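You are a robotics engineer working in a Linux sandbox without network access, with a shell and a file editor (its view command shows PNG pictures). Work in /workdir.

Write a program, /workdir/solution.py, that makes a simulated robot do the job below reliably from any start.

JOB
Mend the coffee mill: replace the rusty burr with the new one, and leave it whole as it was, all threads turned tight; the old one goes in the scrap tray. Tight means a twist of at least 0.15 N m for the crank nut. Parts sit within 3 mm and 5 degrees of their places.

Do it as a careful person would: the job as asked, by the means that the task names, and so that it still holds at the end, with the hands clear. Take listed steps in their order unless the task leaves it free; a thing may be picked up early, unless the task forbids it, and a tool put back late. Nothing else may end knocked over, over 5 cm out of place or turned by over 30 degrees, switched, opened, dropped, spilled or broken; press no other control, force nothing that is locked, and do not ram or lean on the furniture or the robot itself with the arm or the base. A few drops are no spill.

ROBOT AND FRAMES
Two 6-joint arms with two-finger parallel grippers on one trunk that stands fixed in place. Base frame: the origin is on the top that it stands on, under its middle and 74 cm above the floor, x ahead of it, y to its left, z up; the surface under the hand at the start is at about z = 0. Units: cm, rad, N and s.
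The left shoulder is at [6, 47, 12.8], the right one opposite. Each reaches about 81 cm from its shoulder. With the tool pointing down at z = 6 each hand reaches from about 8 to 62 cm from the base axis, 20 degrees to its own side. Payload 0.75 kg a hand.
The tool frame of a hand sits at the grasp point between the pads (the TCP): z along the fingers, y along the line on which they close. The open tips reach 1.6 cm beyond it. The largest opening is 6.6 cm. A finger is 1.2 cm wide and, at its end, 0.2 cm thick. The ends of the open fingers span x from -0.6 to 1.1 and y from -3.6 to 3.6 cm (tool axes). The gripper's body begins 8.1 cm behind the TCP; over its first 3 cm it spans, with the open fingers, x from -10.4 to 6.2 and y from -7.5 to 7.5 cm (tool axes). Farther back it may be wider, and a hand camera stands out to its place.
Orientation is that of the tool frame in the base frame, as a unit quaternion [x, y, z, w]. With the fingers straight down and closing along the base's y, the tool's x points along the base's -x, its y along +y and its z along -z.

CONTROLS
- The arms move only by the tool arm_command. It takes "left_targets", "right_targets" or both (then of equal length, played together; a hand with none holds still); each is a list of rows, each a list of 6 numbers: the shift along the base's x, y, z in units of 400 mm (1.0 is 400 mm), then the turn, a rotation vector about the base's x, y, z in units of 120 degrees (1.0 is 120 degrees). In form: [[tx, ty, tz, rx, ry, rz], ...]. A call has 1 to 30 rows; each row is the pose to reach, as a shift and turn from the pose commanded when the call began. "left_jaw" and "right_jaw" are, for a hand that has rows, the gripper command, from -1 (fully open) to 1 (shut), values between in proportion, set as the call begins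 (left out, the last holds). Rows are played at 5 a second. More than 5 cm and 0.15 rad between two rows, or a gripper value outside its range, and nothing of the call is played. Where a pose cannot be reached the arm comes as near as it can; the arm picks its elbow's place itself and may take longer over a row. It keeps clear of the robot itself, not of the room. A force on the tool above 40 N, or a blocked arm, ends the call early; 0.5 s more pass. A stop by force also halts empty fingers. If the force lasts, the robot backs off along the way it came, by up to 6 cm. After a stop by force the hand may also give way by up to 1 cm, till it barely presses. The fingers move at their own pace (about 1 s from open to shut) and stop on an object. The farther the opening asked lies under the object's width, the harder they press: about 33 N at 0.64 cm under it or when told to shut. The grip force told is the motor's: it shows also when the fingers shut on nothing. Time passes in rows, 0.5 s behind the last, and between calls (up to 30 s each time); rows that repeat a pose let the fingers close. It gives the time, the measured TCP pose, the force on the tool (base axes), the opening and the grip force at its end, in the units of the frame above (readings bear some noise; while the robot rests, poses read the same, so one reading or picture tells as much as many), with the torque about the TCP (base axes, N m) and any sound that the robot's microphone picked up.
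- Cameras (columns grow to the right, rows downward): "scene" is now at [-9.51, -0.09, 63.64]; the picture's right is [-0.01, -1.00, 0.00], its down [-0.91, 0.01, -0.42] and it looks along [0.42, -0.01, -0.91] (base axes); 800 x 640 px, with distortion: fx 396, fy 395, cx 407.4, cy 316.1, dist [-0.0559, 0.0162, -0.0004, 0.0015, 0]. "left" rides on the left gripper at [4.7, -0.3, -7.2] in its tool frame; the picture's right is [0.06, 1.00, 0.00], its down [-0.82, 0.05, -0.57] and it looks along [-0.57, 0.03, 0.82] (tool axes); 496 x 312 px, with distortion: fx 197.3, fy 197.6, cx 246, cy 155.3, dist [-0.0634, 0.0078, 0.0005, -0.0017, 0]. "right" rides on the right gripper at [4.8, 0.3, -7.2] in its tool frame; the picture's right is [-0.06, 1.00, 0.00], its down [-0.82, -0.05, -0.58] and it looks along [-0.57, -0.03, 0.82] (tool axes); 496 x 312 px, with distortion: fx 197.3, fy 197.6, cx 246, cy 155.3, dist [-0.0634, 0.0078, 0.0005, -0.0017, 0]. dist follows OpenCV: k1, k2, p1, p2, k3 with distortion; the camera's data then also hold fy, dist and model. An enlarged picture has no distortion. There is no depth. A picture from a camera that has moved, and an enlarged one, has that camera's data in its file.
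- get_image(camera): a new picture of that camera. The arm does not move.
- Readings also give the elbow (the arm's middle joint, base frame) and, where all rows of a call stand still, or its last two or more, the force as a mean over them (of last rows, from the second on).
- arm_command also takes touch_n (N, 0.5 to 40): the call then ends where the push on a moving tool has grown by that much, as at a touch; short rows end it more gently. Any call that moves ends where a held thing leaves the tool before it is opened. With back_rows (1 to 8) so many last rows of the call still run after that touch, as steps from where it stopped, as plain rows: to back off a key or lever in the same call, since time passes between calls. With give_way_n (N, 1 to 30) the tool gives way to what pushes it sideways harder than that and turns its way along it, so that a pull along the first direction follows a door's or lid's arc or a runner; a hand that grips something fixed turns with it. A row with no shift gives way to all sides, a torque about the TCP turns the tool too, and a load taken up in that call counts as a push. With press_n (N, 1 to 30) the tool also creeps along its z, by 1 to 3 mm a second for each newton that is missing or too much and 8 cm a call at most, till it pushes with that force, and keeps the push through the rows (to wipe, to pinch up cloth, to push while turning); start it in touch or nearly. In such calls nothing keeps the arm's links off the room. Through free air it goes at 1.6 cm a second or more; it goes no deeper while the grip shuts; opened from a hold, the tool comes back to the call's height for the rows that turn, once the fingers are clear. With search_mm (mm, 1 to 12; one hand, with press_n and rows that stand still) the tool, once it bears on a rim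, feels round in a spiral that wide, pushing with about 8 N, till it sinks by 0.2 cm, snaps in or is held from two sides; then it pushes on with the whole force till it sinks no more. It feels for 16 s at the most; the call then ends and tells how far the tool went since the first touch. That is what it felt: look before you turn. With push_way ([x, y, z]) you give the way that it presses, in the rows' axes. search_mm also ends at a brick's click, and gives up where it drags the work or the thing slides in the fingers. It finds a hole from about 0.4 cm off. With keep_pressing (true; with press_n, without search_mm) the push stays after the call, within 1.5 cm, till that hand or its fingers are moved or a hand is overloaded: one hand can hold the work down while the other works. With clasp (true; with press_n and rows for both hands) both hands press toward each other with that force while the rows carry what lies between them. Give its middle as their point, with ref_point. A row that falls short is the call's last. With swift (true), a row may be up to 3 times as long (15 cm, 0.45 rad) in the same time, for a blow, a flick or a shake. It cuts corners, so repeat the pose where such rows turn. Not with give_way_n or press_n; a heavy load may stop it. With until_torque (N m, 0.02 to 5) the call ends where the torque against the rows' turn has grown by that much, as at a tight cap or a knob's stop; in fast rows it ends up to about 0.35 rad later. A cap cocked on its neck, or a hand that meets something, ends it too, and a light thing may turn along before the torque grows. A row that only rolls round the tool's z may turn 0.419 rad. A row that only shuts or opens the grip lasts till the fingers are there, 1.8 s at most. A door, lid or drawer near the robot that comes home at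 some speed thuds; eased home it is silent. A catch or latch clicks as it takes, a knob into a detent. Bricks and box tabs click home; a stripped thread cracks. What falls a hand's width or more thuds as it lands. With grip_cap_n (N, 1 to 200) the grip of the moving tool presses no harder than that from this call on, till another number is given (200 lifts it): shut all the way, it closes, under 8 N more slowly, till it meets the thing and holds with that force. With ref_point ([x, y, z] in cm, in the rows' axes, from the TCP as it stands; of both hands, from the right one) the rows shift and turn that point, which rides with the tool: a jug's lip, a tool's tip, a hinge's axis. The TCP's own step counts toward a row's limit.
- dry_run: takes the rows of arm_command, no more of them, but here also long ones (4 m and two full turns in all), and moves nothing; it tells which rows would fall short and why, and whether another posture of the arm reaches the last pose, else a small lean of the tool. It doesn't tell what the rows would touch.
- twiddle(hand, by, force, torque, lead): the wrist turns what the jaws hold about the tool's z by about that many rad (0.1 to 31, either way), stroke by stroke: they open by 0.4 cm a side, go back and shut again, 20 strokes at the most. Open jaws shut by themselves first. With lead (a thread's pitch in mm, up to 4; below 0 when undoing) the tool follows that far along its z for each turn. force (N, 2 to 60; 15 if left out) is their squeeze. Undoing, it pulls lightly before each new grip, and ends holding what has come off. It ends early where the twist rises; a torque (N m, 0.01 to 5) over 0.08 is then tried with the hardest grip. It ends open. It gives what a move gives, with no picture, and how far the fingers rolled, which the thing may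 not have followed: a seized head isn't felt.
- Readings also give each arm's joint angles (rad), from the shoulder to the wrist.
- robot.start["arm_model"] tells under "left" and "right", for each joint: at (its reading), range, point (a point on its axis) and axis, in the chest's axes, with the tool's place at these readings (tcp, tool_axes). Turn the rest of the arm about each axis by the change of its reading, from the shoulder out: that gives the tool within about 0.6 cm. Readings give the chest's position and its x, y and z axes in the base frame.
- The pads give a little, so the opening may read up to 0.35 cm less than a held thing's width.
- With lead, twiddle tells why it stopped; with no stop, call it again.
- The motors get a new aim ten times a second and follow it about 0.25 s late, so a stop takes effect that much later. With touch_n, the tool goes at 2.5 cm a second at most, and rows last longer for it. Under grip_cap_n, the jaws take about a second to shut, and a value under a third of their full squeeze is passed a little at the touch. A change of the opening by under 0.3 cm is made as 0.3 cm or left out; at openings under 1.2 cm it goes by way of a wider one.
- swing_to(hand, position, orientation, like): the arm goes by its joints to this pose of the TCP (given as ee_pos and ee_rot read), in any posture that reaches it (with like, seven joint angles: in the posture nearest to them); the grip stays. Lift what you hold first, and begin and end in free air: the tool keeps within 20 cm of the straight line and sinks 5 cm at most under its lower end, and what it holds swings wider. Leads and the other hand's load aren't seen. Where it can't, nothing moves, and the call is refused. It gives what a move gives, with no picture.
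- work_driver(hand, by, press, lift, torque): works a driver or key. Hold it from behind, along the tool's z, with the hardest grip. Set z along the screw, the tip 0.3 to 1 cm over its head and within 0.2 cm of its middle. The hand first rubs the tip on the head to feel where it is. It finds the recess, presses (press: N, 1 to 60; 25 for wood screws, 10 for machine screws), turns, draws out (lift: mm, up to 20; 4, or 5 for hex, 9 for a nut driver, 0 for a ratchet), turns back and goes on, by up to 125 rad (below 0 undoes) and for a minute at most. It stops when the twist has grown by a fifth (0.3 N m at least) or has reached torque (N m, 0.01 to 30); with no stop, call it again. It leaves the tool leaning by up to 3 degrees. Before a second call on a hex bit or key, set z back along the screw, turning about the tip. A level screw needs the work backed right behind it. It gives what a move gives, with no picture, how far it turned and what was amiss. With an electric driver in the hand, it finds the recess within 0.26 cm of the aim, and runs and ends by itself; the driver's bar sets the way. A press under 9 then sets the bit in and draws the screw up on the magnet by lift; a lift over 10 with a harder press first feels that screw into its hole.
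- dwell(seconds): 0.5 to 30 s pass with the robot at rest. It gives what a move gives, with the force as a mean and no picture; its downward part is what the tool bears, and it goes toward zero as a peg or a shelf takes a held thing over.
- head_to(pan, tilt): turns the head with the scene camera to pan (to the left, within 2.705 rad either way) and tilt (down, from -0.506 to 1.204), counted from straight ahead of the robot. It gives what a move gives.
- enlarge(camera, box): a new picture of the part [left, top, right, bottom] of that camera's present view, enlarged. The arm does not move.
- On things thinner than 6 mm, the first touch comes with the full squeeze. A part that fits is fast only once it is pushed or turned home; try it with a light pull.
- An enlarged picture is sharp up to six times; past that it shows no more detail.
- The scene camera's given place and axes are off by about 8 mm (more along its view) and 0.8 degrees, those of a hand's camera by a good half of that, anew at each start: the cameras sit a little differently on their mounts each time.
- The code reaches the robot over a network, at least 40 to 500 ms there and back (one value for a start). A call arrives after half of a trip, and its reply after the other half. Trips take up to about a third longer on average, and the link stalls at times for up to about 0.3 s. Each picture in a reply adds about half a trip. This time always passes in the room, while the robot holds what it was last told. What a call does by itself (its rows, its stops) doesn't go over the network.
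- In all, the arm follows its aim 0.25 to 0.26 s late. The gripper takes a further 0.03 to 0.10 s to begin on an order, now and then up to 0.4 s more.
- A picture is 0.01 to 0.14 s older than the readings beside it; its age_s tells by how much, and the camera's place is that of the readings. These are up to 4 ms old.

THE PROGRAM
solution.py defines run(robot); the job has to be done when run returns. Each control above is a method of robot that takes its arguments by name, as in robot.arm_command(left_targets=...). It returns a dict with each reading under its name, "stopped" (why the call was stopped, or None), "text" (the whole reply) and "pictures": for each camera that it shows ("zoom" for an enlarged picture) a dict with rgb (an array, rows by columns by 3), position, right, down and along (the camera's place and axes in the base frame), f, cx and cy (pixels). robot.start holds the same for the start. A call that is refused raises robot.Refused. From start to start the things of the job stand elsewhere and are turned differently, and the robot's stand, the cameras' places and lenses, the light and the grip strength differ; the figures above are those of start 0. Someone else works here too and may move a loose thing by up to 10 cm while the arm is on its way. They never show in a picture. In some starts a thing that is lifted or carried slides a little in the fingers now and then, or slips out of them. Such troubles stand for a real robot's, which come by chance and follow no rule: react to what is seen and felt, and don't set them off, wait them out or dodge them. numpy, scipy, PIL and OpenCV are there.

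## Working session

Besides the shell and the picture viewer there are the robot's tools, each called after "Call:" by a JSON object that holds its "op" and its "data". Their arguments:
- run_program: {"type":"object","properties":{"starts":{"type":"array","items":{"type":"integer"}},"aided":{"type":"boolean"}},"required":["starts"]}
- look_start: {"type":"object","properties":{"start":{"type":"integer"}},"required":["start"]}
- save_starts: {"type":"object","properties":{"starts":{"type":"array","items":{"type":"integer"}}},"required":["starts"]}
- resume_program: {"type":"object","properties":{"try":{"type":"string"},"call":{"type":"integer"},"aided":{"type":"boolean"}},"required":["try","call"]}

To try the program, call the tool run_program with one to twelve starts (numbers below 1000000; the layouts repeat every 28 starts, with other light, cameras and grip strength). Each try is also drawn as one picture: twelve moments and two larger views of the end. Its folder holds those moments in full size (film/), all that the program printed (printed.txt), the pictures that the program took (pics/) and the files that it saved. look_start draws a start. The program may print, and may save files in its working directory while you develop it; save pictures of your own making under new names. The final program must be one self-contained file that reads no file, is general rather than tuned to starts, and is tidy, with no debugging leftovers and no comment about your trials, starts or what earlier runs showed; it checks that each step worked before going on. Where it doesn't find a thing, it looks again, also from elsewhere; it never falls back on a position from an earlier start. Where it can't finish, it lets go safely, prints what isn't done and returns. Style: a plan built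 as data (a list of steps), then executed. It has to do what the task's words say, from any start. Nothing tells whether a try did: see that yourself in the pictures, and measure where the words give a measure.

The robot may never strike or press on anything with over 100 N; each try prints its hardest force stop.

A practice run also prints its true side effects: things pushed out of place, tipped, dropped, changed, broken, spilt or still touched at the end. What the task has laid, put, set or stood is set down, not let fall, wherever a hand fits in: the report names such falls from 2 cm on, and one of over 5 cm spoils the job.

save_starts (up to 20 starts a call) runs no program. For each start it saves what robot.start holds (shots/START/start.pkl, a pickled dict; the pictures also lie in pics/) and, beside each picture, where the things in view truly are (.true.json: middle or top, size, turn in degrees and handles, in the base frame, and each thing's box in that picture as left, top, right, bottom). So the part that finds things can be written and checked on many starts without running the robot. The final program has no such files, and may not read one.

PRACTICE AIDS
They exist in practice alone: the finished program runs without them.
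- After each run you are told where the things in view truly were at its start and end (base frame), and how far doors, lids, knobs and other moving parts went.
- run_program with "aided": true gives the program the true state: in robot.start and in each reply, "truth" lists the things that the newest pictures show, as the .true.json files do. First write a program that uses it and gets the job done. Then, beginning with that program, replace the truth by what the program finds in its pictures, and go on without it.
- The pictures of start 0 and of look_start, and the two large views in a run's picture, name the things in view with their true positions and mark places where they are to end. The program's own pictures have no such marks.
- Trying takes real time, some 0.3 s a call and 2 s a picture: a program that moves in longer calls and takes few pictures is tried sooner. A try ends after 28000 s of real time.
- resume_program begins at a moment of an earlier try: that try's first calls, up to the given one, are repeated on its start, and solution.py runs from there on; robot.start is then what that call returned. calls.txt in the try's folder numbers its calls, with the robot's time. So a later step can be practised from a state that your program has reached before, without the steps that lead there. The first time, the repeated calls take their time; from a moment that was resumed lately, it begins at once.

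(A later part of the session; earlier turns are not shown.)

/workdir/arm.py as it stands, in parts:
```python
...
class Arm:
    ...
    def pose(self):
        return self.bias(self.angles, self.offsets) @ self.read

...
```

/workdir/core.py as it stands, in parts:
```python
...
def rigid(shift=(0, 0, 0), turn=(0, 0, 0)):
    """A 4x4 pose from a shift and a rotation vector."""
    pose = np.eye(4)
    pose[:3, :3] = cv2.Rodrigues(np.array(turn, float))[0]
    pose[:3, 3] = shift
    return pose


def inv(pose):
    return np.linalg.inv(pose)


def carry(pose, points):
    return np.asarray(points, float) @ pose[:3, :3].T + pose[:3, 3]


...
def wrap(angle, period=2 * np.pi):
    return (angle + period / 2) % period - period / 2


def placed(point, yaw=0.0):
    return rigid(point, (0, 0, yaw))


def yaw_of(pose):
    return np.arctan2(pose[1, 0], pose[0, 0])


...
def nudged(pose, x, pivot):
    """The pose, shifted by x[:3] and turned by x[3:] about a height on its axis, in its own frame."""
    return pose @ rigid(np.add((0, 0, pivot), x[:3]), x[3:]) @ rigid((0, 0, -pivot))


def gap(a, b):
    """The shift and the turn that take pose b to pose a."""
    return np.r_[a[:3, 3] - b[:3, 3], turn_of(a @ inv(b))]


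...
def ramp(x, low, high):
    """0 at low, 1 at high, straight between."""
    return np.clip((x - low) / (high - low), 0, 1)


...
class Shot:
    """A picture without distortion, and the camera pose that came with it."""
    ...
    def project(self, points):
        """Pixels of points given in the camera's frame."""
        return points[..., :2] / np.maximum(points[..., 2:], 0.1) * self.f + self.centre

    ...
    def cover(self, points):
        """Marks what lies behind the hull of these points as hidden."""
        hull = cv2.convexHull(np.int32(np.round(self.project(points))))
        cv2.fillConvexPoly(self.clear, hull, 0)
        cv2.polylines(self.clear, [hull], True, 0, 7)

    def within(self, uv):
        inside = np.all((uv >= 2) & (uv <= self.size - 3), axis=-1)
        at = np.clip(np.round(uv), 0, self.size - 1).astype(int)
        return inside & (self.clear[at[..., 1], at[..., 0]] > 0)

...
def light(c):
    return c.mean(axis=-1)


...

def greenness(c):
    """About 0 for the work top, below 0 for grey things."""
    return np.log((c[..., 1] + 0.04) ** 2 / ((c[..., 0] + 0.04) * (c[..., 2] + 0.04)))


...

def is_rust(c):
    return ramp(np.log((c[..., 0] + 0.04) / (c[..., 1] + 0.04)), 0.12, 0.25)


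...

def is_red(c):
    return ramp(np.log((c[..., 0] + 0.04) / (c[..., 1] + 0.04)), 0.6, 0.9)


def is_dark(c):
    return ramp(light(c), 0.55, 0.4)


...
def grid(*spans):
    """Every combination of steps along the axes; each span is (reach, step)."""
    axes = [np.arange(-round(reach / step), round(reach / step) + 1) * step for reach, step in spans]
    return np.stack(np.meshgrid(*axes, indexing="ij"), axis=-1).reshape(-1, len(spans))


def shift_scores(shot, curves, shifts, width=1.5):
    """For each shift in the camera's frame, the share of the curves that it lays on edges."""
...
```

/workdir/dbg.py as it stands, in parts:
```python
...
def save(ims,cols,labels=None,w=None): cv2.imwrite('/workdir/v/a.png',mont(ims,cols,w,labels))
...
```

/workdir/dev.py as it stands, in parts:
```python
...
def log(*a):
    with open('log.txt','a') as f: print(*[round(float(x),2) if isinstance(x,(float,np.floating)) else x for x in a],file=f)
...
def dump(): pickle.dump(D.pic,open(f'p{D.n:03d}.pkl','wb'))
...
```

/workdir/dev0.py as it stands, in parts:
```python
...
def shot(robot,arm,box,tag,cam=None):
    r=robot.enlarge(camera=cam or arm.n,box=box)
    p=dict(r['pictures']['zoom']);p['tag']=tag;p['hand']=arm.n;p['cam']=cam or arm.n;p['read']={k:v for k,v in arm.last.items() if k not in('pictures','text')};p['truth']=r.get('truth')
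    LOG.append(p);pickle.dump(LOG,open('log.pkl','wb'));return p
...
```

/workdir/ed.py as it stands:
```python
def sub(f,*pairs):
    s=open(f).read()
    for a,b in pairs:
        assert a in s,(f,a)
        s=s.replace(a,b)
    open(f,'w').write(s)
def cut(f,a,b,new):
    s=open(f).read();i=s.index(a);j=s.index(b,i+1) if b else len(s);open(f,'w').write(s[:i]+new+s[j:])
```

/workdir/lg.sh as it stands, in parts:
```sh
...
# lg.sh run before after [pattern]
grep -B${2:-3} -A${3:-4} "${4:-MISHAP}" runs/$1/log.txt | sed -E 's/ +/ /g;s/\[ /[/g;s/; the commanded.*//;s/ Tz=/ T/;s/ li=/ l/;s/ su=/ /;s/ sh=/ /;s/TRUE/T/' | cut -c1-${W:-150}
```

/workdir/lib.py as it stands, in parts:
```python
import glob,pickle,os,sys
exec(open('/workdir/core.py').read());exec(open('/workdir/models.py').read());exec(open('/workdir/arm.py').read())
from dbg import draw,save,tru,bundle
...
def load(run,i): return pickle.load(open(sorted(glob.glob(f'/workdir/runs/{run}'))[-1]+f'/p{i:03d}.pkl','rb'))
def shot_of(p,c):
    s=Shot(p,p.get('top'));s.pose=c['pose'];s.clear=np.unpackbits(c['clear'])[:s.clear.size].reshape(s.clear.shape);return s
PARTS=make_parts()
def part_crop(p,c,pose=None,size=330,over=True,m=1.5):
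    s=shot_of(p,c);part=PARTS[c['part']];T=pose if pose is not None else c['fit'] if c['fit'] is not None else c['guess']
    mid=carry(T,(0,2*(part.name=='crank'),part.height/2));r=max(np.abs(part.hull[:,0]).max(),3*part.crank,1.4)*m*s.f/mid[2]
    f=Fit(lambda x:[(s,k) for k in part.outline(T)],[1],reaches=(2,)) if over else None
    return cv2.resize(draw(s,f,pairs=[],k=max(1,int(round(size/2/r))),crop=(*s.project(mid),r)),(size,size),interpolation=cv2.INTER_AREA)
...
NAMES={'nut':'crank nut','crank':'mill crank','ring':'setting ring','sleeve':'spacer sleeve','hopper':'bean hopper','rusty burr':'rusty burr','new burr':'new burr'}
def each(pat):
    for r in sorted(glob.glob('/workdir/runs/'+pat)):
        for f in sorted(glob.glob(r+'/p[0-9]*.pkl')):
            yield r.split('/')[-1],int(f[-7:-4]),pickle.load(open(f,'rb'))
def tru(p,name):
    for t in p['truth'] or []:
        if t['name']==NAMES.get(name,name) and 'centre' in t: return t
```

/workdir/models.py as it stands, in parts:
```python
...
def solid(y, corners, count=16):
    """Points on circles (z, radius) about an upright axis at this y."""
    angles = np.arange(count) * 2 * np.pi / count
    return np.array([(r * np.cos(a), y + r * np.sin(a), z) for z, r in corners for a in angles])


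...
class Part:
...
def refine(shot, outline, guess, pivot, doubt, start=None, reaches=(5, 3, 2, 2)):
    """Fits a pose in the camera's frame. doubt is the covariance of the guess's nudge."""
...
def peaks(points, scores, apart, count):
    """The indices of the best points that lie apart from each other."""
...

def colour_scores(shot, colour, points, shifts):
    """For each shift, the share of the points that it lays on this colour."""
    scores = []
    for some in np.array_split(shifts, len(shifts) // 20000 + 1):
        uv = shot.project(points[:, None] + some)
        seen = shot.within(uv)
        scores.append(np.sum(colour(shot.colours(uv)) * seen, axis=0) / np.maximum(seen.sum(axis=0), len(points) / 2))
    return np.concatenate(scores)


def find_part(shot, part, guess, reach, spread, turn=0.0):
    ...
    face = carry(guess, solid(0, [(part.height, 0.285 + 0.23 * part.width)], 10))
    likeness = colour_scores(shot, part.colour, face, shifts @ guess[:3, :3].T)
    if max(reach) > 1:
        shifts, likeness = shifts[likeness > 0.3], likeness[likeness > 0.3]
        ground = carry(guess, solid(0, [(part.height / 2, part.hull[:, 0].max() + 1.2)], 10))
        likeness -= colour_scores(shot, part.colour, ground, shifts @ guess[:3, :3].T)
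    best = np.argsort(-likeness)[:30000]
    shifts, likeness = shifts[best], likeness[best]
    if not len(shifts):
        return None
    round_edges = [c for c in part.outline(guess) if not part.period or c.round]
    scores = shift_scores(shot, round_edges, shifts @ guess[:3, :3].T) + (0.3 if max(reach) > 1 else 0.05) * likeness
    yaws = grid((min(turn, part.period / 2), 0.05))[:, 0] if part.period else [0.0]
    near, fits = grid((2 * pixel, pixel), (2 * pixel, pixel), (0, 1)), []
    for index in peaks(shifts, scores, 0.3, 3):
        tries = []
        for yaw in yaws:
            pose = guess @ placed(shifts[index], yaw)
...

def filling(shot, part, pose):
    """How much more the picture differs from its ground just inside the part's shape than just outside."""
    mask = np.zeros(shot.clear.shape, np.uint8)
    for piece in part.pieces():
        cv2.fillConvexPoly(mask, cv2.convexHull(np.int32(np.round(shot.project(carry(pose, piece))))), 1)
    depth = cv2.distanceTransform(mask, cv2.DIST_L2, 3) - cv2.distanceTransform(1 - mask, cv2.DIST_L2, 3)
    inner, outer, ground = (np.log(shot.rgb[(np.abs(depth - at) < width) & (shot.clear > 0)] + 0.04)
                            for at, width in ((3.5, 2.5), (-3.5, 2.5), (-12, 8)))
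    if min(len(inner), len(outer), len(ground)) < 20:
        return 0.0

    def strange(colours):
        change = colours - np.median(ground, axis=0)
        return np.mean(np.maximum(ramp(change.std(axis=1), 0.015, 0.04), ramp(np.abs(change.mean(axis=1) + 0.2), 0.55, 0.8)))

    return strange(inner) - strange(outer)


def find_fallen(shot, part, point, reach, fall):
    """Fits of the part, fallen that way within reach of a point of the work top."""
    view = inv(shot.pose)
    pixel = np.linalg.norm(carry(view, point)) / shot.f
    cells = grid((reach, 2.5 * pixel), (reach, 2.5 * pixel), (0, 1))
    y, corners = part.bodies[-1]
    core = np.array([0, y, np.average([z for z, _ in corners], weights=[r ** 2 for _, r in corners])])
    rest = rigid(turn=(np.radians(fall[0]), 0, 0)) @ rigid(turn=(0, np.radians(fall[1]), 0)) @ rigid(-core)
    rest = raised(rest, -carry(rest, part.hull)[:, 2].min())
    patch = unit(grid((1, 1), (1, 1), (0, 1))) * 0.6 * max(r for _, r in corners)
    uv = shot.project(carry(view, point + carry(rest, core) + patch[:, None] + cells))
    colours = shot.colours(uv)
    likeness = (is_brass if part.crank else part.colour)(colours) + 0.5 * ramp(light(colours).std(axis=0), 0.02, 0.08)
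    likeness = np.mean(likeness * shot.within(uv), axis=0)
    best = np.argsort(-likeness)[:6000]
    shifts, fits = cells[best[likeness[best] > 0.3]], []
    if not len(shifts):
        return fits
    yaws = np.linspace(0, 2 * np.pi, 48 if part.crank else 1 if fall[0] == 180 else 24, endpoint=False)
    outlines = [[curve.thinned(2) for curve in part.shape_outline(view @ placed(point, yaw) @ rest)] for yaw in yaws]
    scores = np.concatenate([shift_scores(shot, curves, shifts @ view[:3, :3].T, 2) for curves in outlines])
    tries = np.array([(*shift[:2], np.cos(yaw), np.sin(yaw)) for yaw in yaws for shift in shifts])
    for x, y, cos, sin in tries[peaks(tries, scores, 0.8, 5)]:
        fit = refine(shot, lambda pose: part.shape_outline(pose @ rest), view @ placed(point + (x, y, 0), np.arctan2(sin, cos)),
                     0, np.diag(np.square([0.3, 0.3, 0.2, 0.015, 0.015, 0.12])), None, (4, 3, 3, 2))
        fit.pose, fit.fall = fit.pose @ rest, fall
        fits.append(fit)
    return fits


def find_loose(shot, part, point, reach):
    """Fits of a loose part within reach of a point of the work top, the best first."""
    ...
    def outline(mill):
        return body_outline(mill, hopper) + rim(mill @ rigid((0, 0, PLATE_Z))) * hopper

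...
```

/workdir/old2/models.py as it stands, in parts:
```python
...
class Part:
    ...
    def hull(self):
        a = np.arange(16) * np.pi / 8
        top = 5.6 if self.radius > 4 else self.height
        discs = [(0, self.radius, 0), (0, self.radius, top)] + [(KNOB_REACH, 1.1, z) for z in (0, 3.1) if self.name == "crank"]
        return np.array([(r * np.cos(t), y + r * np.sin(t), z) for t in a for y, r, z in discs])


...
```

View /workdir/v/a.png

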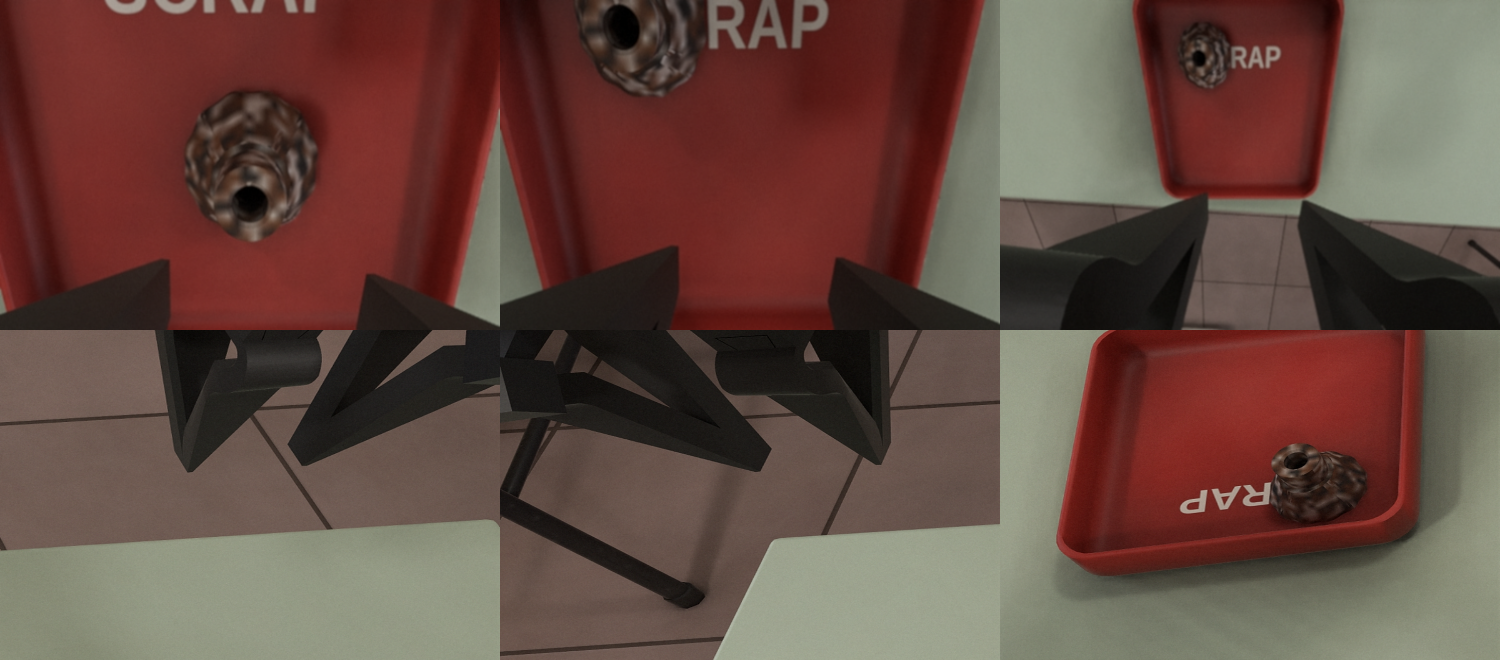

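```bash
cd /workdir && cat t27.py; cat t28.py | head -30; du -sh runs; df -h /workdir | tail -1
```

```text
from lib import *
import time
# any-pose finder on lying (027) and upright (023/026) hand pictures
for P_ in PARTS.values(): P_.tumbled=True
mode=sys.argv[1];res={};bad=[]
def judge(tag,name,t,F,s):
    if not F: print(tag,name,'NONE');return
    tl=lambda f:np.degrees(np.arccos((s.pose@f.pose)[2,2]))
    def ok(f):
        d=abs(tl(f)-t['tilt'])
        if name in('ring','sleeve'): d=min(d,abs(180-tl(f)-t['tilt']))
        P=s.pose@f.pose;H=carry(P,PARTS[name].hull);c=(H.min(0)+H.max(0))/2
        return d<15 and np.linalg.norm(c[:2]-t['centre'][:2])<2.5
    good=[f for f in F if ok(f)];wr=[f for f in F if not ok(f)]
    g=good[0].score if good else 0;w=wr[0].score if wr else 0
    res.setdefault((name,t['tilt']>15),[]).append((g,g-w,w))
    if g-w<0.05: print(tag,name,f"t{t['tilt']} good {g:.2f} wrong {w:.2f} fall {wr and wr[0].fall}");bad.append((tag,name,s,F[0]))
if mode in('lying','tiles'):
  for r,i,p in each('027_*'):
    if p['tag'].startswith('lying') and not p['calls']:
        name=p['tag'][6:-2];t=tru(p,name)
        if not t: continue
        s=Shot(p,p.get('top'));c=np.array(t['centre'])*(1,1,0);reach=4.5
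        if p['tag'][-1]=='s':
            if (s.f<1500)!=(mode=='tiles'): continue
            if s.f<1500: reach=17
        else:
            if mode=='tiles': continue
            h=p['hand'];s.pose=s.pose@inv(h['given'])@h['mount'];cover_fingers(s,inv(h['mount']),h['opening'])
        if mode=='tiles':
            for u in p['truth']:
                if 'centre' in u and u is not t and (u['name'] in NAMES.values() or u['name']=='coffee mill'):
                    rr={'coffee mill':7,'bean hopper':4.6,'mill crank':3.6}.get(u['name'],2)
                    s.cover(carry(inv(s.pose),solid(0,[(u['foot_top_z'][0],rr),(min(u['foot_top_z'][1],8) if rr==7 else u['foot_top_z'][1],rr)])+(*u['centre'][:2],0)))
        t0=time.time();judge(f'{r}/{i}',name,t,find_loose(s,PARTS[name],c,reach),s);dt=time.time()-t0
else:
  cnt={}
  for r,i,p in each(sys.argv[2]):
    for c in p['calls'][:1]:
        if c['kind']=='part' and p['tag'][-1]!='s' and (c['pose']@c['guess'])[2,3]<3 and c['args'][0][0]==3:
            name=c['part'];t=tru(p,name)
            if not t or cnt.setdefault((r,name),0)>0: continue
            cnt[r,name]+=1
            s=shot_of(p,c);t0=time.time();judge(f'{r}/{i}',name,t,find_loose(s,PARTS[name],(c['pose']@c['guess'])[:3,3]*(1,1,0),4.5),s);dt=time.time()-t0
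for k,v in sorted(res.items()): v=np.array(v);print(k,len(v),'score',v[:,0].min().round(2),np.median(v[:,0]).round(2),'lead',v[:,1].min().round(2),np.median(v[:,1]).round(2),'wrongmax',v[:,2].max().round(2))
print('dt',dt)
pickle.dump(bad,open(f'/tmp/bad_{mode}.pkl','wb'))
from lib import *
ims=[];lab=[]
for m in ('up','lying','tiles'):
  for tag,name,s,f in pickle.load(open(f'/tmp/bad_{m}.pkl','rb')):
    s=f.pairs[0][0];mid=carry(f.pose,PARTS[name].hull.mean(0));Rr=6*s.f/mid[2]
    ims.append(cv2.resize(draw(s,f,k=3,crop=(*s.project(mid),Rr)),(300,300),interpolation=cv2.INTER_AREA));lab.append(tag[2:]+name[:5])
save(ims,5,lab)
8.1G	runs
/dev/vda        252G  9.7G   72G  12% /
```

```bash
cd /workdir && cat > t33.py <<'E'
from lib import *
import time
# wide search for upright parts in scene tiles
f='/tmp/tiles.pkl'
if not os.path.exists(f):
    S=[];cnt={}
    for r,i,p in each('0[23]*'):
        if 'dist' in p or not p.get('tag','').endswith(' s') or not p['truth'] or p['f']>2000: continue
        s=Shot(p,p.get('top'))
        for name in PARTS:
            t=tru(p,name)
            if not t or t['tilt']>8 or t['foot_top_z'][0]>0.6 or cnt.get((r,name),0)>=(4 if 'start29' in r else 1): continue
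            uv=s.project(carry(inv(s.pose),t['centre']))
            if np.any(uv<45) or np.any(uv>s.size-45): continue
            cnt[r,name]=cnt.get((r,name),0)+1;S.append((f'{r}/{i}',name,p))
    pickle.dump(S,open(f,'wb'))
S=pickle.load(open(f,'rb'));res={};bad=[];T=0
for tag,name,p in S:
    if len(sys.argv)>1 and sys.argv[1] not in name: continue
    s=Shot(p,p.get('top'));t=tru(p,name)
    for u in p['truth']:
        if 'centre' in u and u is not t and (u['name'] in NAMES.values() or u['name']=='coffee mill'):
            rr={'coffee mill':7,'bean hopper':4.6,'mill crank':3.6}.get(u['name'],2)
            s.cover(carry(inv(s.pose),solid(0,[(u['foot_top_z'][0],rr),(min(u['foot_top_z'][1],8) if rr==7 else u['foot_top_z'][1],rr)])+(*u['centre'][:2],0)))
    rng=np.random.default_rng(len(tag)+int(tag[-1]));c=np.array(t['centre'])*(1,1,0)+np.r_[rng.uniform(-10,10,2),0]
    t0=time.time();F=find_loose(s,PARTS[name],c,13.5);T+=time.time()-t0
    ok=F and np.linalg.norm(carry(s.pose@F[0].pose,PARTS[name].hull.mean(0))[:2]-t['centre'][:2])<(2.5 if name=='crank' else 1.8)
    sc=F[0].score if F else 0;res.setdefault(name,[]).append(sc*bool(ok))
    if not ok or sc<0.65:
        print(tag,name,bool(ok),round(sc,2),t['centre'])
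        if F: bad.append((tag,name,s,F[0]))
for k,v in res.items(): print(k,len(v),np.percentile(v,[0,10,50]).round(2))
print('time',T/len(S));pickle.dump(bad,open('/tmp/bad_tiles.pkl','wb'))
E
time python t33.py
```

```text
020_start2/6 new burr False 0.84 [37.1, -25.0, 1.9]
023_start10/84 nut True 0.53 [14.5, -14.4, 0.9]
023_start2/6 new burr False 0.82 [37.1, -25.0, 1.9]
023_start4/92 rusty burr False 0.35 [29.8, 33.3, 1.9]
023_start5/6 new burr False 1.04 [35.2, -36.5, 1.5]
023_start6/6 new burr False 0.76 [24.7, -33.9, 1.9]
024_start5/6 new burr False 1.01 [35.2, -36.5, 1.5]
025_start5/6 new burr False 1.02 [35.2, -36.5, 1.5]
027_start2/6 new burr False 0.84 [37.1, -25.0, 1.9]
027_start2/56 ring False 0.35 [14.0, 17.5, 0.5]
027_start5/6 new burr False 1.01 [35.2, -36.5, 1.5]
027_start6/6 new burr False 0.76 [24.7, -33.9, 1.9]
030_start29/127 rusty burr False 0.74 [27.0, 24.2, 1.9]
030_start29/128 rusty burr False 0.71 [27.0, 24.2, 1.9]
030_start40/11 new burr False 0.91 [30.2, -19.6, 1.5]
new burr 40 [0.   0.   0.85]
nut 6 [0.53 0.9  1.29]
crank 5 [1.03 1.04 1.1 ]
ring 6 [0.   0.62 1.26]
sleeve 4 [0.99 1.02 1.11]
hopper 3 [0.74 0.8  1.03]
rusty burr 4 [0. 0. 0.]
time 0.4929412287824294
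real	0m44.013s
user	0m40.824s
sys	0m3.878s
```

```bash
cd /workdir && python - <<'E'
from ed import *
sub('t33.py',("""ok=F and np.linalg.norm(carry(s.pose@F[0].pose,PARTS[name].hull.mean(0))[:2]-t['centre'][:2])<(2.5 if name=='crank' else 1.8)""",
"""b=np.reshape(t['box'],(2,2));ok=F and np.all(np.abs(s.project(carry(F[0].pose,PARTS[name].hull.mean(0)))-b.mean(0))<0.25*(b[1]-b[0]))"""),
("(4 if 'start29' in r else 1)","(9 if 'start29' in r else 2)"),("uv<45","uv<25"),("s.size-45","s.size-25"))
E
rm /tmp/tiles.pkl; python t33.py
```

```text
Traceback (most recent call last):
  File "/workdir/t33.py", line 27, in <module>
    b=np.reshape(t['box'],(2,2));ok=F and np.all(np.abs(s.project(carry(F[0].pose,PARTS[name].hull.mean(0)))-b.mean(0))<0.25*(b[1]-b[0]))
                 ~^^^^^^^
KeyError: 'box'
```

```bash
cd /workdir && python - <<'E'
from ed import *
cut('t33.py',"b=np.reshape(t['box']","\n    sc=","""ok=F and np.linalg.norm(carry(s.pose@F[0].pose,PARTS[name].hull.mean(0))[:2]-t['centre'][:2])<(2.8 if t['centre'][0]>28 or name=='crank' else 1.7)""")
E
python t33.py
```

```text
023_start10/84 nut True 0.53 [14.5, -14.4, 0.9]
023_start10/85 nut True 0.51 [14.5, -14.4, 0.9]
023_start11/54 nut True 0.52 [19.8, -14.2, 0.9]
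023_start4/91 nut False 1.24 [14.7, 18.8, 0.9]
023_start4/92 rusty burr False 0.35 [29.8, 33.3, 1.9]
023_start6/6 new burr False 0.76 [24.7, -33.9, 1.9]
027_start2/56 ring False 0.35 [14.0, 17.5, 0.5]
027_start6/6 new burr False 0.76 [24.7, -33.9, 1.9]
027_start6/44 new burr False 0.81 [24.7, -33.9, 1.9]
030_start29/127 rusty burr False 0.74 [27.0, 24.2, 1.9]
030_start29/128 rusty burr False 0.71 [27.0, 24.2, 1.9]
new burr 51 [0.   0.75 0.89]
nut 11 [0.   0.51 1.28]
crank 9 [1.03 1.05 1.07]
ring 7 [0.   0.72 1.25]
sleeve 7 [0.94 0.97 1.1 ]
hopper 4 [0.74 0.83 1.13]
rusty burr 6 [0.  0.  0.5]
time 0.5610377136029695
```

```bash
cd /workdir && cat > t34.py <<'E'
from lib import *
import time
# replay logged loose calls
pat=sys.argv[1];only=sys.argv[2] if len(sys.argv)>2 else '';res={};bad=[];absent={};T=0;n=0
for r,i,p in each(pat):
    for c in p['calls']:
        if c['kind']!='loose' or only not in c['part']: continue
        name=c['part'];t=tru(p,name);s=shot_of(p,c);part=PARTS[name];part.tumbled=c['tumbled']
        if not t: continue
        uv=s.project(carry(inv(s.pose),t['centre']));d=np.abs(np.array(t['centre'][:2])-c['point'][:2]).max()
        inview=s.within(uv) and np.all(uv>20) and np.all(uv<s.size-20) and d<c['reach']-.5
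        t0=time.time();F=find_loose(s,part,c['point'],c['reach']);T+=time.time()-t0;n+=1
        sc=F[0].score if F else 0
        if F:
            P=s.pose@F[0].pose;H=carry(P,part.hull);tl=np.degrees(np.arccos(P[2,2]));dt=abs(tl-t['tilt'])
            if name in('ring','sleeve'): dt=min(dt,abs(180-tl-t['tilt']))
        ok=bool(F) and dt<15 and np.linalg.norm((H.min(0)+H.max(0))[:2]/2-t['centre'][:2])<2.2
        if inview:
            res.setdefault(name,[]).append(sc*ok)
            if not ok or sc<0.62:
                print(r,i,p['tag'][-1],name,'r%.0f'%c['reach'],ok,round(sc,2),F and F[0].fall,t['centre'],t['tilt'])
                if F: bad.append((f'{r}/{i}',name,s,F[0]))
        elif F and not ok:
            absent.setdefault(name,[]).append(sc)
            if sc>0.5: print('  ABSENT',r,i,name,round(sc,2),F[0].fall,P[:3,3]);bad.append((f'{r}/{i}',name,s,F[0]))
for k,v in res.items(): print(k,len(v),np.percentile(v,[0,10,50]).round(2),'absent',np.percentile(absent.get(k,[0]),[50,100]).round(2))
print('time',T/n);pickle.dump(bad,open('/tmp/bad_tiles.pkl','wb'))
E
cp models.py old2/models_030.py; cp job.py old2/job_030.py; python - <<'E'
from ed import *
cut('models.py','def colour_scores','def filling','''def likeness(shot, colour, points, shifts):
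    """For each shift, the share of the points that it lays on this colour, and how much the light varies there."""
    shares, changes = [], []
    for some in np.array_split(shifts, len(shifts) // 20000 + 1):
        uv = shot.project(points[:, None] + some)
        seen, colours = shot.within(uv), shot.colours(uv)
        shares.append(np.sum(colour(colours) * seen, axis=0) / np.maximum(seen.sum(axis=0), len(points) / 2))
        changes.append(ramp(light(colours).std(axis=0), 0.02, 0.08) * seen.mean(axis=0))
    return np.concatenate(shares), np.concatenate(changes)


def find_part(shot, part, guess, reach, spread, turn=0.0):
    """The best fit of the part within reach (x, y, z) and turn of a guess in the camera's frame, or None."""
    pixel, axes, wide = np.linalg.norm(carry(guess, (0, 0, part.height))) / shot.f, guess[:3, :3], max(reach) > 1
    shifts = grid((reach[0], 1.5 * pixel), (reach[1], 1.5 * pixel), (reach[2], 0.12))
    face = carry(guess, solid(0, [(part.height, 0.285 + 0.23 * part.width)], 10))
    scores = 0.05 * likeness(shot, part.colour, face, shifts @ axes.T)[0]
    if wide:
        hole = carry(guess, solid(0, [(part.height, 0.1), (part.height, 0.75)], 5))
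        busy = likeness(shot, part.colour, hole, shifts @ axes.T)[1]
        shifts, scores, busy = (each[(scores > 0.015) | (busy > 0.7)] for each in (shifts, scores, busy))
        ground = carry(guess, solid(0, [(part.height / 2, part.hull[:, 0].max() + 1.2)], 10))
        scores = 4 * scores - 0.2 * likeness(shot, part.colour, ground, shifts @ axes.T)[0] + 0.2 * busy
        best = np.argsort(-scores)[:30000]
        shifts, scores = shifts[best], scores[best]
    if not len(shifts):
        return None
    scores += shift_scores(shot, [c for c in part.outline(guess) if not part.period or c.round], shifts @ axes.T)
    yaws = grid((min(turn, part.period / 2), 0.05))[:, 0] if part.period else [0.0]
    near, fits = grid((2 * pixel, pixel), (2 * pixel, pixel), (0, 1)) @ axes.T, []
    for index in peaks(shifts, scores, 0.3, 6 if wide else 3):
        tries = []
        for yaw in yaws:
            pose = guess @ placed(shifts[index], yaw)
            score = shift_scores(shot, part.outline(pose), near)
            tries.append((score.max(), rigid(near[np.argmax(score)]) @ pose))
        pose = max(tries, key=lambda t: t[0])[1]
        start = np.r_[0, 0, shifts[index, 2], 0, 0, 0]
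        fit = refine(shot, part.outline, pose @ rigid(-start[:3]), part.height, np.diag(np.square(spread)), start, (3, 2, 2))
        fit.fall = None
        fits.append(fit)
    return max(fits, key=lambda fit: fit.support, default=None)


''')
cut('models.py','    uv = shot.project(carry(view, point + carry(rest, core)','    if not len(shifts):\n        return fits','''    shares, changes = likeness(shot, is_brass if part.crank else part.colour, carry(view, point + carry(rest, core) + patch), cells @ view[:3, :3].T)
    scores = shares + 0.5 * changes
    best = np.argsort(-scores)[:6000]
    shifts, fits = cells[best[scores[best] > 0.3]], []
''')
sub('core.py',("""def is_rust(c):
    return ramp(np.log((c[..., 0] + 0.04) / (c[..., 1] + 0.04)), 0.12, 0.25)
""","""def is_red(c):
    return ramp(redness(c), 0.6, 0.9)


def is_rust(c):
    return ramp(redness(c), 0.12, 0.25) - is_red(c)
"""),("""def is_red(c):
    return ramp(np.log((c[..., 0] + 0.04) / (c[..., 1] + 0.04)), 0.6, 0.9)


""",""),("""def greenness(c):""","""def redness(c):
    return np.log((c[..., 0] + 0.04) / (c[..., 1] + 0.04))


def greenness(c):"""))
E
python t33.py > /tmp/o33 & python t34.py '030_start29' burr | tail -50; wait; cat /tmp/o33
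```

```text
030_start29 105 l rusty burr r2 True 0.61 None [31.1, 27.6, 1.9] 0
030_start29 108 l rusty burr r13 True 0.61 None [27.0, 24.2, 1.9] 0
  ABSENT 030_start29 110 rusty burr 0.53 (112, 0, 0, 2.5, 1.9) [ 45.96 -58.02   1.93]
  ABSENT 030_start29 111 rusty burr 0.52 (112, 0, 0, 2.5, 1.9) [47.54 58.53  1.9 ]
030_start29 112 s rusty burr r6 False 0.74 (112, 0, 0, 2.5, 1.9) [27.0, 24.2, 1.9] 0
030_start29 113 l rusty burr r4 True 0.53 None [27.0, 24.2, 1.9] 0
030_start29 114 l rusty burr r4 False 0.64 (180, 0, 0, 0.3, 3.7) [27.0, 24.2, 1.9] 0
030_start29 117 l rusty burr r4 True 0.54 None [27.0, 24.2, 1.9] 0
030_start29 119 l rusty burr r4 False 0.55 (112, 0, 0, 2.5, 1.9) [27.0, 24.2, 1.9] 0
030_start29 121 l rusty burr r4 False 0.52 (112, 0, 0, 2.5, 1.9) [27.0, 24.2, 1.9] 0
  ABSENT 030_start29 124 rusty burr 0.54 (112, 0, 0, 2.5, 1.9) [ 46.03 -58.12   1.87]
  ABSENT 030_start29 129 rusty burr 0.53 (180, 0, 0, 0.3, 3.7) [ 12.95 -30.64   3.01]
  ABSENT 030_start29 131 rusty burr 0.57 (112, 0, 0, 2.5, 1.9) [-1.52  4.43  1.96]
new burr 1 [0.76 0.76 0.76] absent [0.32 0.45]
rusty burr 15 [0.   0.   0.61] absent [0.52 0.57]
time 1.6351353504039623
023_start4/91 nut True 0.44 [14.7, 18.8, 0.9]
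023_start6/6 new burr False 0.79 [24.7, -33.9, 1.9]
027_start2/56 ring False 0.35 [14.0, 17.5, 0.5]
027_start6/6 new burr False 0.79 [24.7, -33.9, 1.9]
027_start6/44 new burr False 0.81 [24.7, -33.9, 1.9]
030_start29/127 rusty burr False 0.74 [27.0, 24.2, 1.9]
030_start29/128 rusty burr False 0.71 [27.0, 24.2, 1.9]
new burr 51 [0.   0.75 0.9 ]
nut 11 [0.44 1.28 1.29]
crank 9 [1.02 1.05 1.07]
ring 7 [0.   0.72 1.25]
sleeve 7 [0.94 0.96 1.1 ]
hopper 4 [0.76 0.84 1.13]
rusty burr 6 [0.   0.   1.01]
time 1.0457688858634546
```

```bash
cd /workdir && sed -E 's/ +/ /g;s/\[ /[/g;s/; the commanded.*//' runs/030_start33/log.txt | sed -n '/STEP 8/,/STEP 9/p' | cut -c1-165 | grep -v TEXT
```

```text
STEP 8 install new burr call=206 t=365 pics=58
 choose right [35.56 -35.97 3.75] [-12.49 0. ] 0.11 0.11 0.11
 p59 r loose new burr r3 sh=0.73 sc=0.85 up [35.3 -36.07 -0.16] y-12 TRUE [35.2, -36.5, 1.5] y168 t0 z0.0
 choose right [35.45 -36.11 3.59] [-12.05 0. ] 0.11 0.11 0.11
 at r c213 t=377 p=[35.52 -36.07 3.71] err=[0.07 0.04 0.12 -0.02 -0.22 0.03] F=[0.4 -0.8 0.4] Tz=0.01 o=3.36 g=0.1 
 shut r c214 t=379 p=[35.51 -36.05 3.71] yaw=-12 F=[-0.2 0.3 0.1] Tz=0.07 o=1.7 g=32.0 
 p60 held new burr sh=0.59 su=65 [0.23 0.02 3.63] [-0.8 -0.1 -179.9] TRUE [35.2, -36.4, 4.4] y168 t0 z2.9
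 p61 held new burr sh=0.67 su=75 [0.1 0.03 3.78] [0.5 -0.3 -175.1] TRUE [21.5, 0.0, 21.0] y180 t1 z19.4
 p62 mill r sh=0.93 su=125 d=[0.03 0.04 0. 0.08 -0.04 -0.01] at=[19.42 0.45 -0. ] -0.3 TRUE [19.5, 0.0, 8.6] y90 t0 z0.0
 p63 held new burr sh=0.60 su=66 [0.28 0.03 3.4 ] [1.1 -0.2 -179.3] TRUE [19.3, 0.0, 19.6] y-176 t1 z18.1
 p64 held new burr sh=0.57 su=64 [0.05 -0.02 3.71] [1.8 0.6 -175.9] TRUE [19.5, 0.0, 19.4] y180 t1 z17.8
 p65 held new burr sh=0.58 su=67 [0.02 -0.03 3.76] [2.1 0.8 -172.2] TRUE [19.4, 0.0, 19.3] y-177 t2 z17.7
 over r c233 t=410 p=[19.64 0.41 21.21] err=[0.07 -0.04 -0.39 -0.34 -0.18 -3.85] F=[-1.5 -4.8 -7.2] Tz=0.05 o=1.7 g=32.3 
 p66 held new burr sh=0.57 su=65 [0.02 0. 3.76] [1.9 0.2 -173.6] TRUE [19.2, 0.0, 18.6] y-173 t2 z17.0
 in r c235 t=412 p=[19.49 0.45 20.58] err=[-0.07 0. 0.48 1.39 0.17 1.53] F=[0.3 6.3 4.7] Tz=0.02 o=1.7 g=31.7 
 foot [-0.09 0.09 16.82] [0.19 -1.38]
 p67 held new burr sh=0.60 su=68 [0.02 -0.03 3.77] [1.9 0.7 -172.4] TRUE [19.2, 0.1, 18.6] y-174 t2 z17.0
 in r c237 t=415 p=[19.47 0.47 20.58] err=[-0.09 0.03 0.88 0.8 -0.36 -1.25] F=[-1.1 -3.8 0. ] Tz=0.06 o=1.7 g=32.3 
 foot [-0.07 0.08 16.82] [-0.37 -0.79]
 MISHAP the new burr does not go over the spindle
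 choose right [9.34 -20.82 3.77] [0.02 1.98] 24.62 24.62 24.62
 p69 held new burr sh=0.62 su=70 [0.09 0. 3.77] [0.7 0.2 -174.9] TRUE [8.9, -21.2, 4.5] y-180 t2 z2.9
 down r c247 t=429 p=[9.29 -20.78 3.53] err=[-0.04 0.04 -0.24 0.09 -0.08 0.15] F=[0. -1. -0.9] Tz=0.05 o=1.7 g=32.7 
 p70 r loose new burr r2 sh=0.68 sc=0.77 up [8.91 -20.78 -0.25] y-7 TRUE [9.0, -21.2, 1.5] y177 t0 z0.0
 scene mill [19.58 0.34 0. ] -1.06
 choose right [9.06 -20.8 3.75] [-6.87 0. ] 0.06 0.06 0.06
 p72 r loose new burr r3 sh=0.71 sc=0.80 up [8.93 -20.77 -0.22] y-5 TRUE [9.0, -21.2, 1.5] y177 t0 z0.0
 choose right [9.08 -20.79 3.53] [-4.8 0. ] 0.04 0.04 0.04
 at r c259 t=445 p=[9.11 -20.75 3.51] err=[0.04 0.04 -0.02 0.29 0.04 -0.22] F=[0.9 -4.1 -3.1] Tz=0.05 o=3.31 g=0.0 
 shut r c260 t=446 p=[9.1 -20.75 3.51] yaw=-5 F=[-0.2 2. 0.2] Tz=0.04 o=0.0 g=24.4 
 MISHAP the fingers missed the new burr
 scene mill [19.59 0.34 0. ] -1.11
 choose right [9.08 -20.79 5.75] [-4.8 0. ] 0.04 0.04 0.04
 p74 r loose new burr r4 sh=0.25 sc=0.26 (112, 0) [5.59 -17.52 2. ] y155 TRUE [5.8, -15.2, 1.5] y-179 t0 z0.0
 p75 r loose new burr r14 sh=0.70 sc=0.74 next=0.54 up [5.69 -14.74 -0.19] y-1 TRUE [5.8, -15.2, 1.5] y-179 t0 z0.0
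 choose right [5.84 -14.74 5.75] [-0.66 0. ] 0.01 0.01 0.01
 p76 r loose new burr r4 sh=0.72 sc=0.81 next=0.49 up [5.73 -14.78 -0.27] y-9 TRUE [5.8, -15.2, 1.5] y-179 t0 z0.0
 choose right [5.88 -14.8 3.48] [-8.9 0. ] 0.08 0.08 0.08
 at r c277 t=471 p=[5.9 -14.71 3.57] err=[0.02 0.09 0.09 0.13 -0.1 0.25] F=[1. 1.4 -0.6] Tz=0.02 o=3.4 g=0.0 
 shut r c278 t=472 p=[5.9 -14.71 3.57] yaw=-9 F=[0.2 1.1 0.1] Tz=0.01 o=1.68 g=32.0 
 p77 held new burr sh=0.70 su=78 [0.05 0.03 3.75] [-0.7 -0.1 170.5] TRUE [5.9, -15.1, 4.5] y-179 t0 z2.9
 p78 held new burr sh=0.72 su=82 [0.03 0. 3.81] [-1. 0.2 171.1] TRUE [21.5, -0.1, 21.3] y-171 t1 z19.7
 p79 mill r sh=0.94 su=128 d=[0.05 0.01 0. 0.02 -0.13 0.1 ] at=[19.45 0.44 -0. ] -0.2 TRUE [19.5, 0.0, 8.6] y90 t0 z0.0
 p80 held new burr sh=0.73 su=83 [0.03 0. 3.81] [-0.9 0.2 170.9] TRUE [19.4, 0.0, 19.6] y-170 t1 z18.1
 over r c288 t=487 p=[19.41 0.39 21.7 ] err=[-0.01 -0.03 0.05 0.03 0.02 0.14] F=[-1.5 -5.8 -6.4] Tz=-0.01 o=1.68 g=31.9 
 p81 held new burr sh=0.73 su=82 [0.02 0.01 3.82] [-0.9 0.1 170.7] TRUE [19.4, 0.0, 18.2] y-170 t1 z16.6
 in r c290 t=490 p=[19.41 0.43 20.28] err=[-0. -0. 0.12 0.31 -0.11 0.29] F=[0.6 1. -2. ] Tz=0.05 o=1.68 g=31.7 
 foot [0.01 0.02 16.46] [-0.11 -0.31]
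 seat r c291 t=496 p=[19.54 0.43 10.88] err=[0.12 0. -0.21 -0.06 -0.16 -0.02] F=[0.8 -0.5 -0.2] Tz=-0.03 o=1.68 g=31.7 
 p82 mill r sh=0.90 su=140 d=[-0.03 -0.02 -0.02 -0.03 -0.06 -0.08] at=[19.42 0.43 -0.01] -0.3 TRUE [19.5, 0.0, 8.6] y90 t0 z0.0
 p82 see new burr sh=0.64 su=82 [19.46 0.5 7.18] [-0.1 -0. 9.6] TRUE [19.5, 0.1, 8.8] y-170 t0 z7.3
 sits -0.08 0.0
STEP 9 install hopper call=294 t=499 pics=82
```

```bash
cd /workdir && python - <<'E'
from lib import *
ims=[];lab=[]
for i in (60,61,63,64,65,77):
    p=load('030_start33',i);c=p['calls'][0];ims.append(part_crop(p,c,size=480,m=1.3));lab.append(str(i))
save(ims,3,lab)
E
```

```text
(no output)
```

View /workdir/v/a.png

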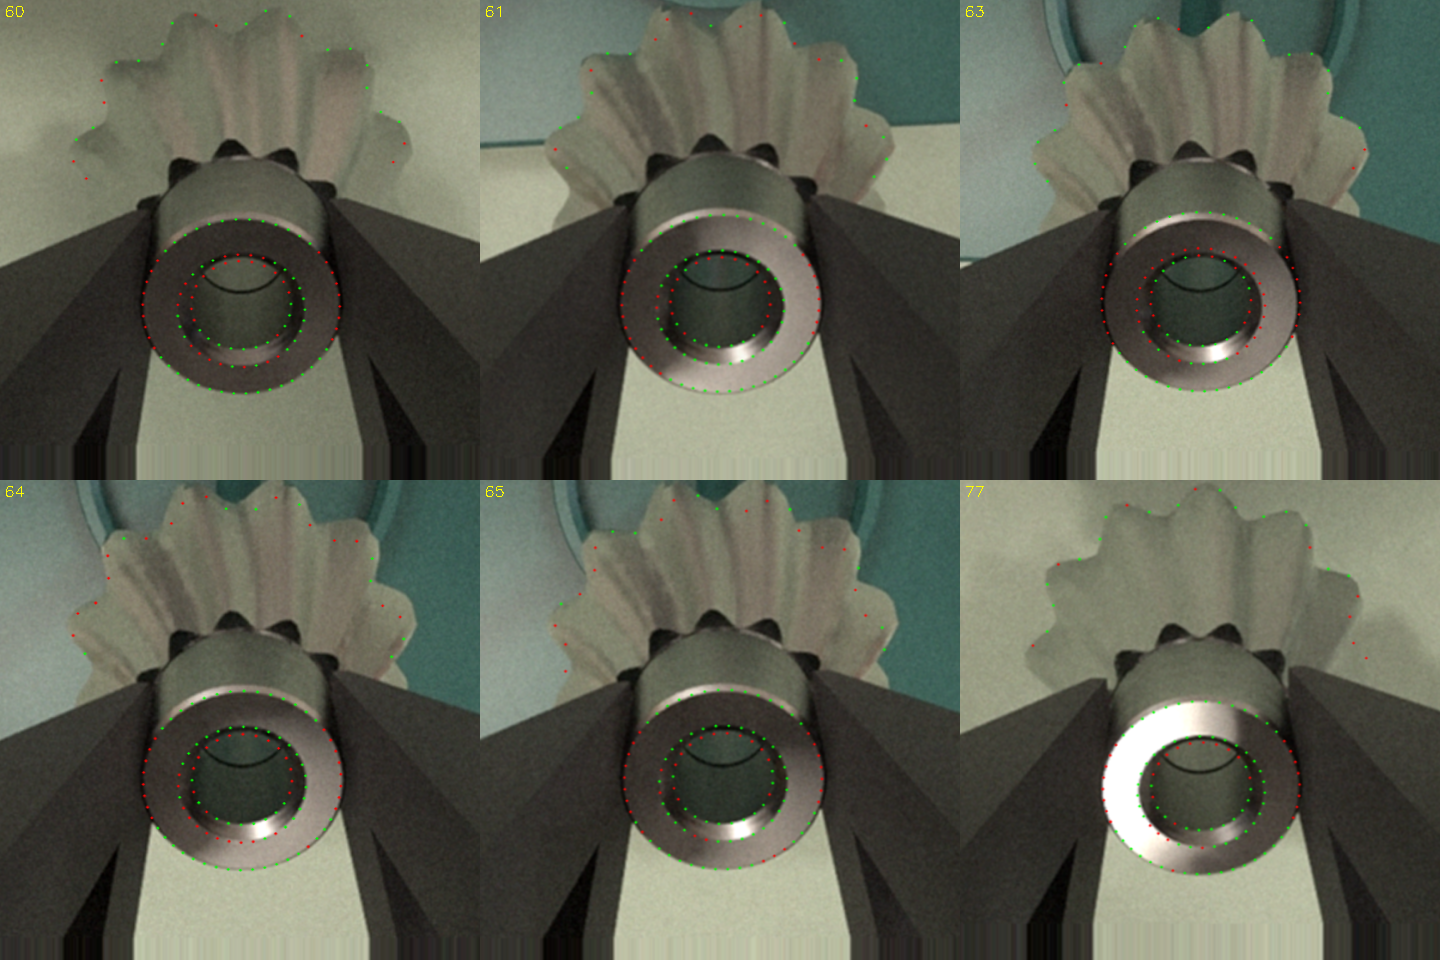

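```bash
cd /workdir && cat > t35.py <<'E'
from lib import *
# held fits: variants of multi-start
name=sys.argv[1];part=PARTS[name]
def variant(s,c):
    base=find_part(s,part,c['guess'],*c['args']);spread=np.array(c['args'][1]);out=[base]
    for a in (-.06,-.03,0,.03,.06):
      for yw in ((-.1,0,.1) if part.period and not part.crank else (0,)):
        tool=inv(c['mount'])[:3,:3];ax=(inv(base.pose)[:3,:3]@tool)[:,1]
        rel=gap(inv(c['guess'])@base.pose@rigid((0,0,part.height)),rigid((0,0,part.height)))
        g=nudged(c['guess'],np.r_[rel[:2],0,0,0,rel[5]+yw],part.height)
        out.append(refine(s,part.outline,g,part.height,np.diag(spread**2),np.r_[0,0,rel[2],ax*a],(6,4,3,2,2)))
    return base,max(out,key=lambda f:f.support)
for r,i,p in each(sys.argv[2]):
    for c in p['calls'][:1]:
        if c['kind']=='held' and c['part']==name:
            s=shot_of(p,c);o=''
            for f in variant(s,c):
                Q=c['mount']@f.pose;o+=f" | {f.share:.2f} {Q[:3,3]} {np.degrees(np.r_[Q[:2,2],wrap(yaw_of(Q),part.period or 7)]).round(1)}"
            print(r[4:],i,o,round(np.linalg.norm(f.pose[:3,3])/s.f,3))
E
python t35.py 'new burr' '030_start3[013]' | sed -E 's/ +/ /g'
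```

```text
start30 60 | 0.62 [0.2 0.01 3.65] [-1. 0. 1.] | 0.62 [0.2 0.01 3.65] [-1. 0. 0.9] 0.019
start30 62 | 0.69 [0.16 0.01 3.78] [-1.4 0. 0.7] | 0.69 [0.16 0.01 3.78] [-1.4 0. 0.7] 0.02
start30 65 | 0.63 [-0.02 -0. 3.5 ] [-1. 0.1 -3.9] | 0.64 [-0.01 -0. 3.5 ] [-1.1 0.2 -3.8] 0.02
start30 66 | 0.70 [-0. 0. 3.49] [-1. -0.1 -3.5] | 0.70 [0. 0.01 3.49] [-1. -0.1 -3.5] 0.019
start30 68 | 0.71 [0.01 0.01 3.47] [-1. -0.1 -3.6] | 0.72 [0.01 0.01 3.47] [-1. -0.1 -3.6] 0.019
start30 69 | 0.71 [ 0. -0. 3.45] [-0.8 0. -3.5] | 0.71 [ 0. -0. 3.45] [-0.8 0. -3.5] 0.019
start31 56 | 0.63 [0.11 0.01 3.51] [-0.7 0.1 -6.5] | 0.63 [0.11 0.01 3.51] [-0.7 0.1 -6.5] 0.019
start31 58 | 0.61 [ 0.09 -0. 3.55] [-1.2 0.4 -6.6] | 0.61 [ 0.09 -0. 3.55] [-1.2 0.4 -6.7] 0.019
start31 61 | 0.65 [0.27 0.02 3.95] [-0.8 0. -7.5] | 0.65 [0.27 0.02 3.95] [-0.8 0. -7.5] 0.02
start31 62 | 0.73 [0.26 0.02 4.02] [-1. 0.2 -7.8] | 0.73 [0.26 0.02 4.02] [-1. 0.2 -7.8] 0.02
start31 64 | 0.71 [0.27 0.03 4.02] [-1.2 -0. -7.5] | 0.71 [0.27 0.03 4.02] [-1.1 -0. -7.5] 0.02
start31 65 | 0.75 [0.25 0.03 4.02] [-0.8 -0. -8. ] | 0.76 [0.26 0.03 4.02] [-1. -0.1 -8.3] 0.02
start33 60 | 0.59 [0.23 0.02 3.63] [-0.8 -0.1 0.1] | 0.60 [0.12 0.02 3.71] [ 0.4 -0.1 4.1] 0.019
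start33 61 | 0.67 [0.1 0.03 3.78] [ 0.5 -0.3 4.9] | 0.68 [0.16 0.03 3.73] [-0.1 -0.4 -1. ] 0.02
start33 63 | 0.60 [0.28 0.03 3.4 ] [ 1.1 -0.2 0.7] | 0.61 [0.26 0.03 3.56] [-0.8 -0.2 0.7] 0.019
start33 64 | 0.57 [ 0.05 -0.02 3.71] [1.8 0.6 4.1] | 0.59 [ 0.03 -0.02 3.75] [1.8 0.5 7.2] 0.02
start33 65 | 0.58 [ 0.02 -0.03 3.76] [2.1 0.8 7.8] | 0.62 [0.25 0.04 3.57] [-0.7 -0.3 0.6] 0.019
start33 66 | 0.57 [0.02 0. 3.76] [1.9 0.2 6.4] | 0.61 [0.24 0.03 3.59] [-0.6 -0.2 0.7] 0.019
start33 67 | 0.60 [ 0.02 -0.03 3.77] [1.9 0.7 7.6] | 0.60 [ 0.02 -0.03 3.77] [1.9 0.7 7.7] 0.019
start33 69 | 0.62 [0.09 0. 3.77] [0.7 0.2 5.1] | 0.65 [0.22 0.02 3.66] [-0.9 -0.2 0.9] 0.019
start33 77 | 0.70 [0.05 0.03 3.75] [-0.7 -0.1 -9.5] | 0.69 [-0.02 0.05 3.8 ] [ 0. -0.7 -12.2] 0.019
start33 78 | 0.72 [0.03 0. 3.81] [-1. 0.2 -8.9] | 0.72 [0.03 0. 3.81] [-1. 0.2 -8.9] 0.019
start33 80 | 0.73 [0.03 0. 3.81] [-0.9 0.2 -9.1] | 0.73 [0.03 0. 3.81] [-0.9 0.2 -9.1] 0.019
start33 81 | 0.73 [0.02 0.01 3.82] [-0.9 0.1 -9.3] | 0.73 [0.02 0.01 3.82] [-0.9 0.1 -9.3] 0.019
```

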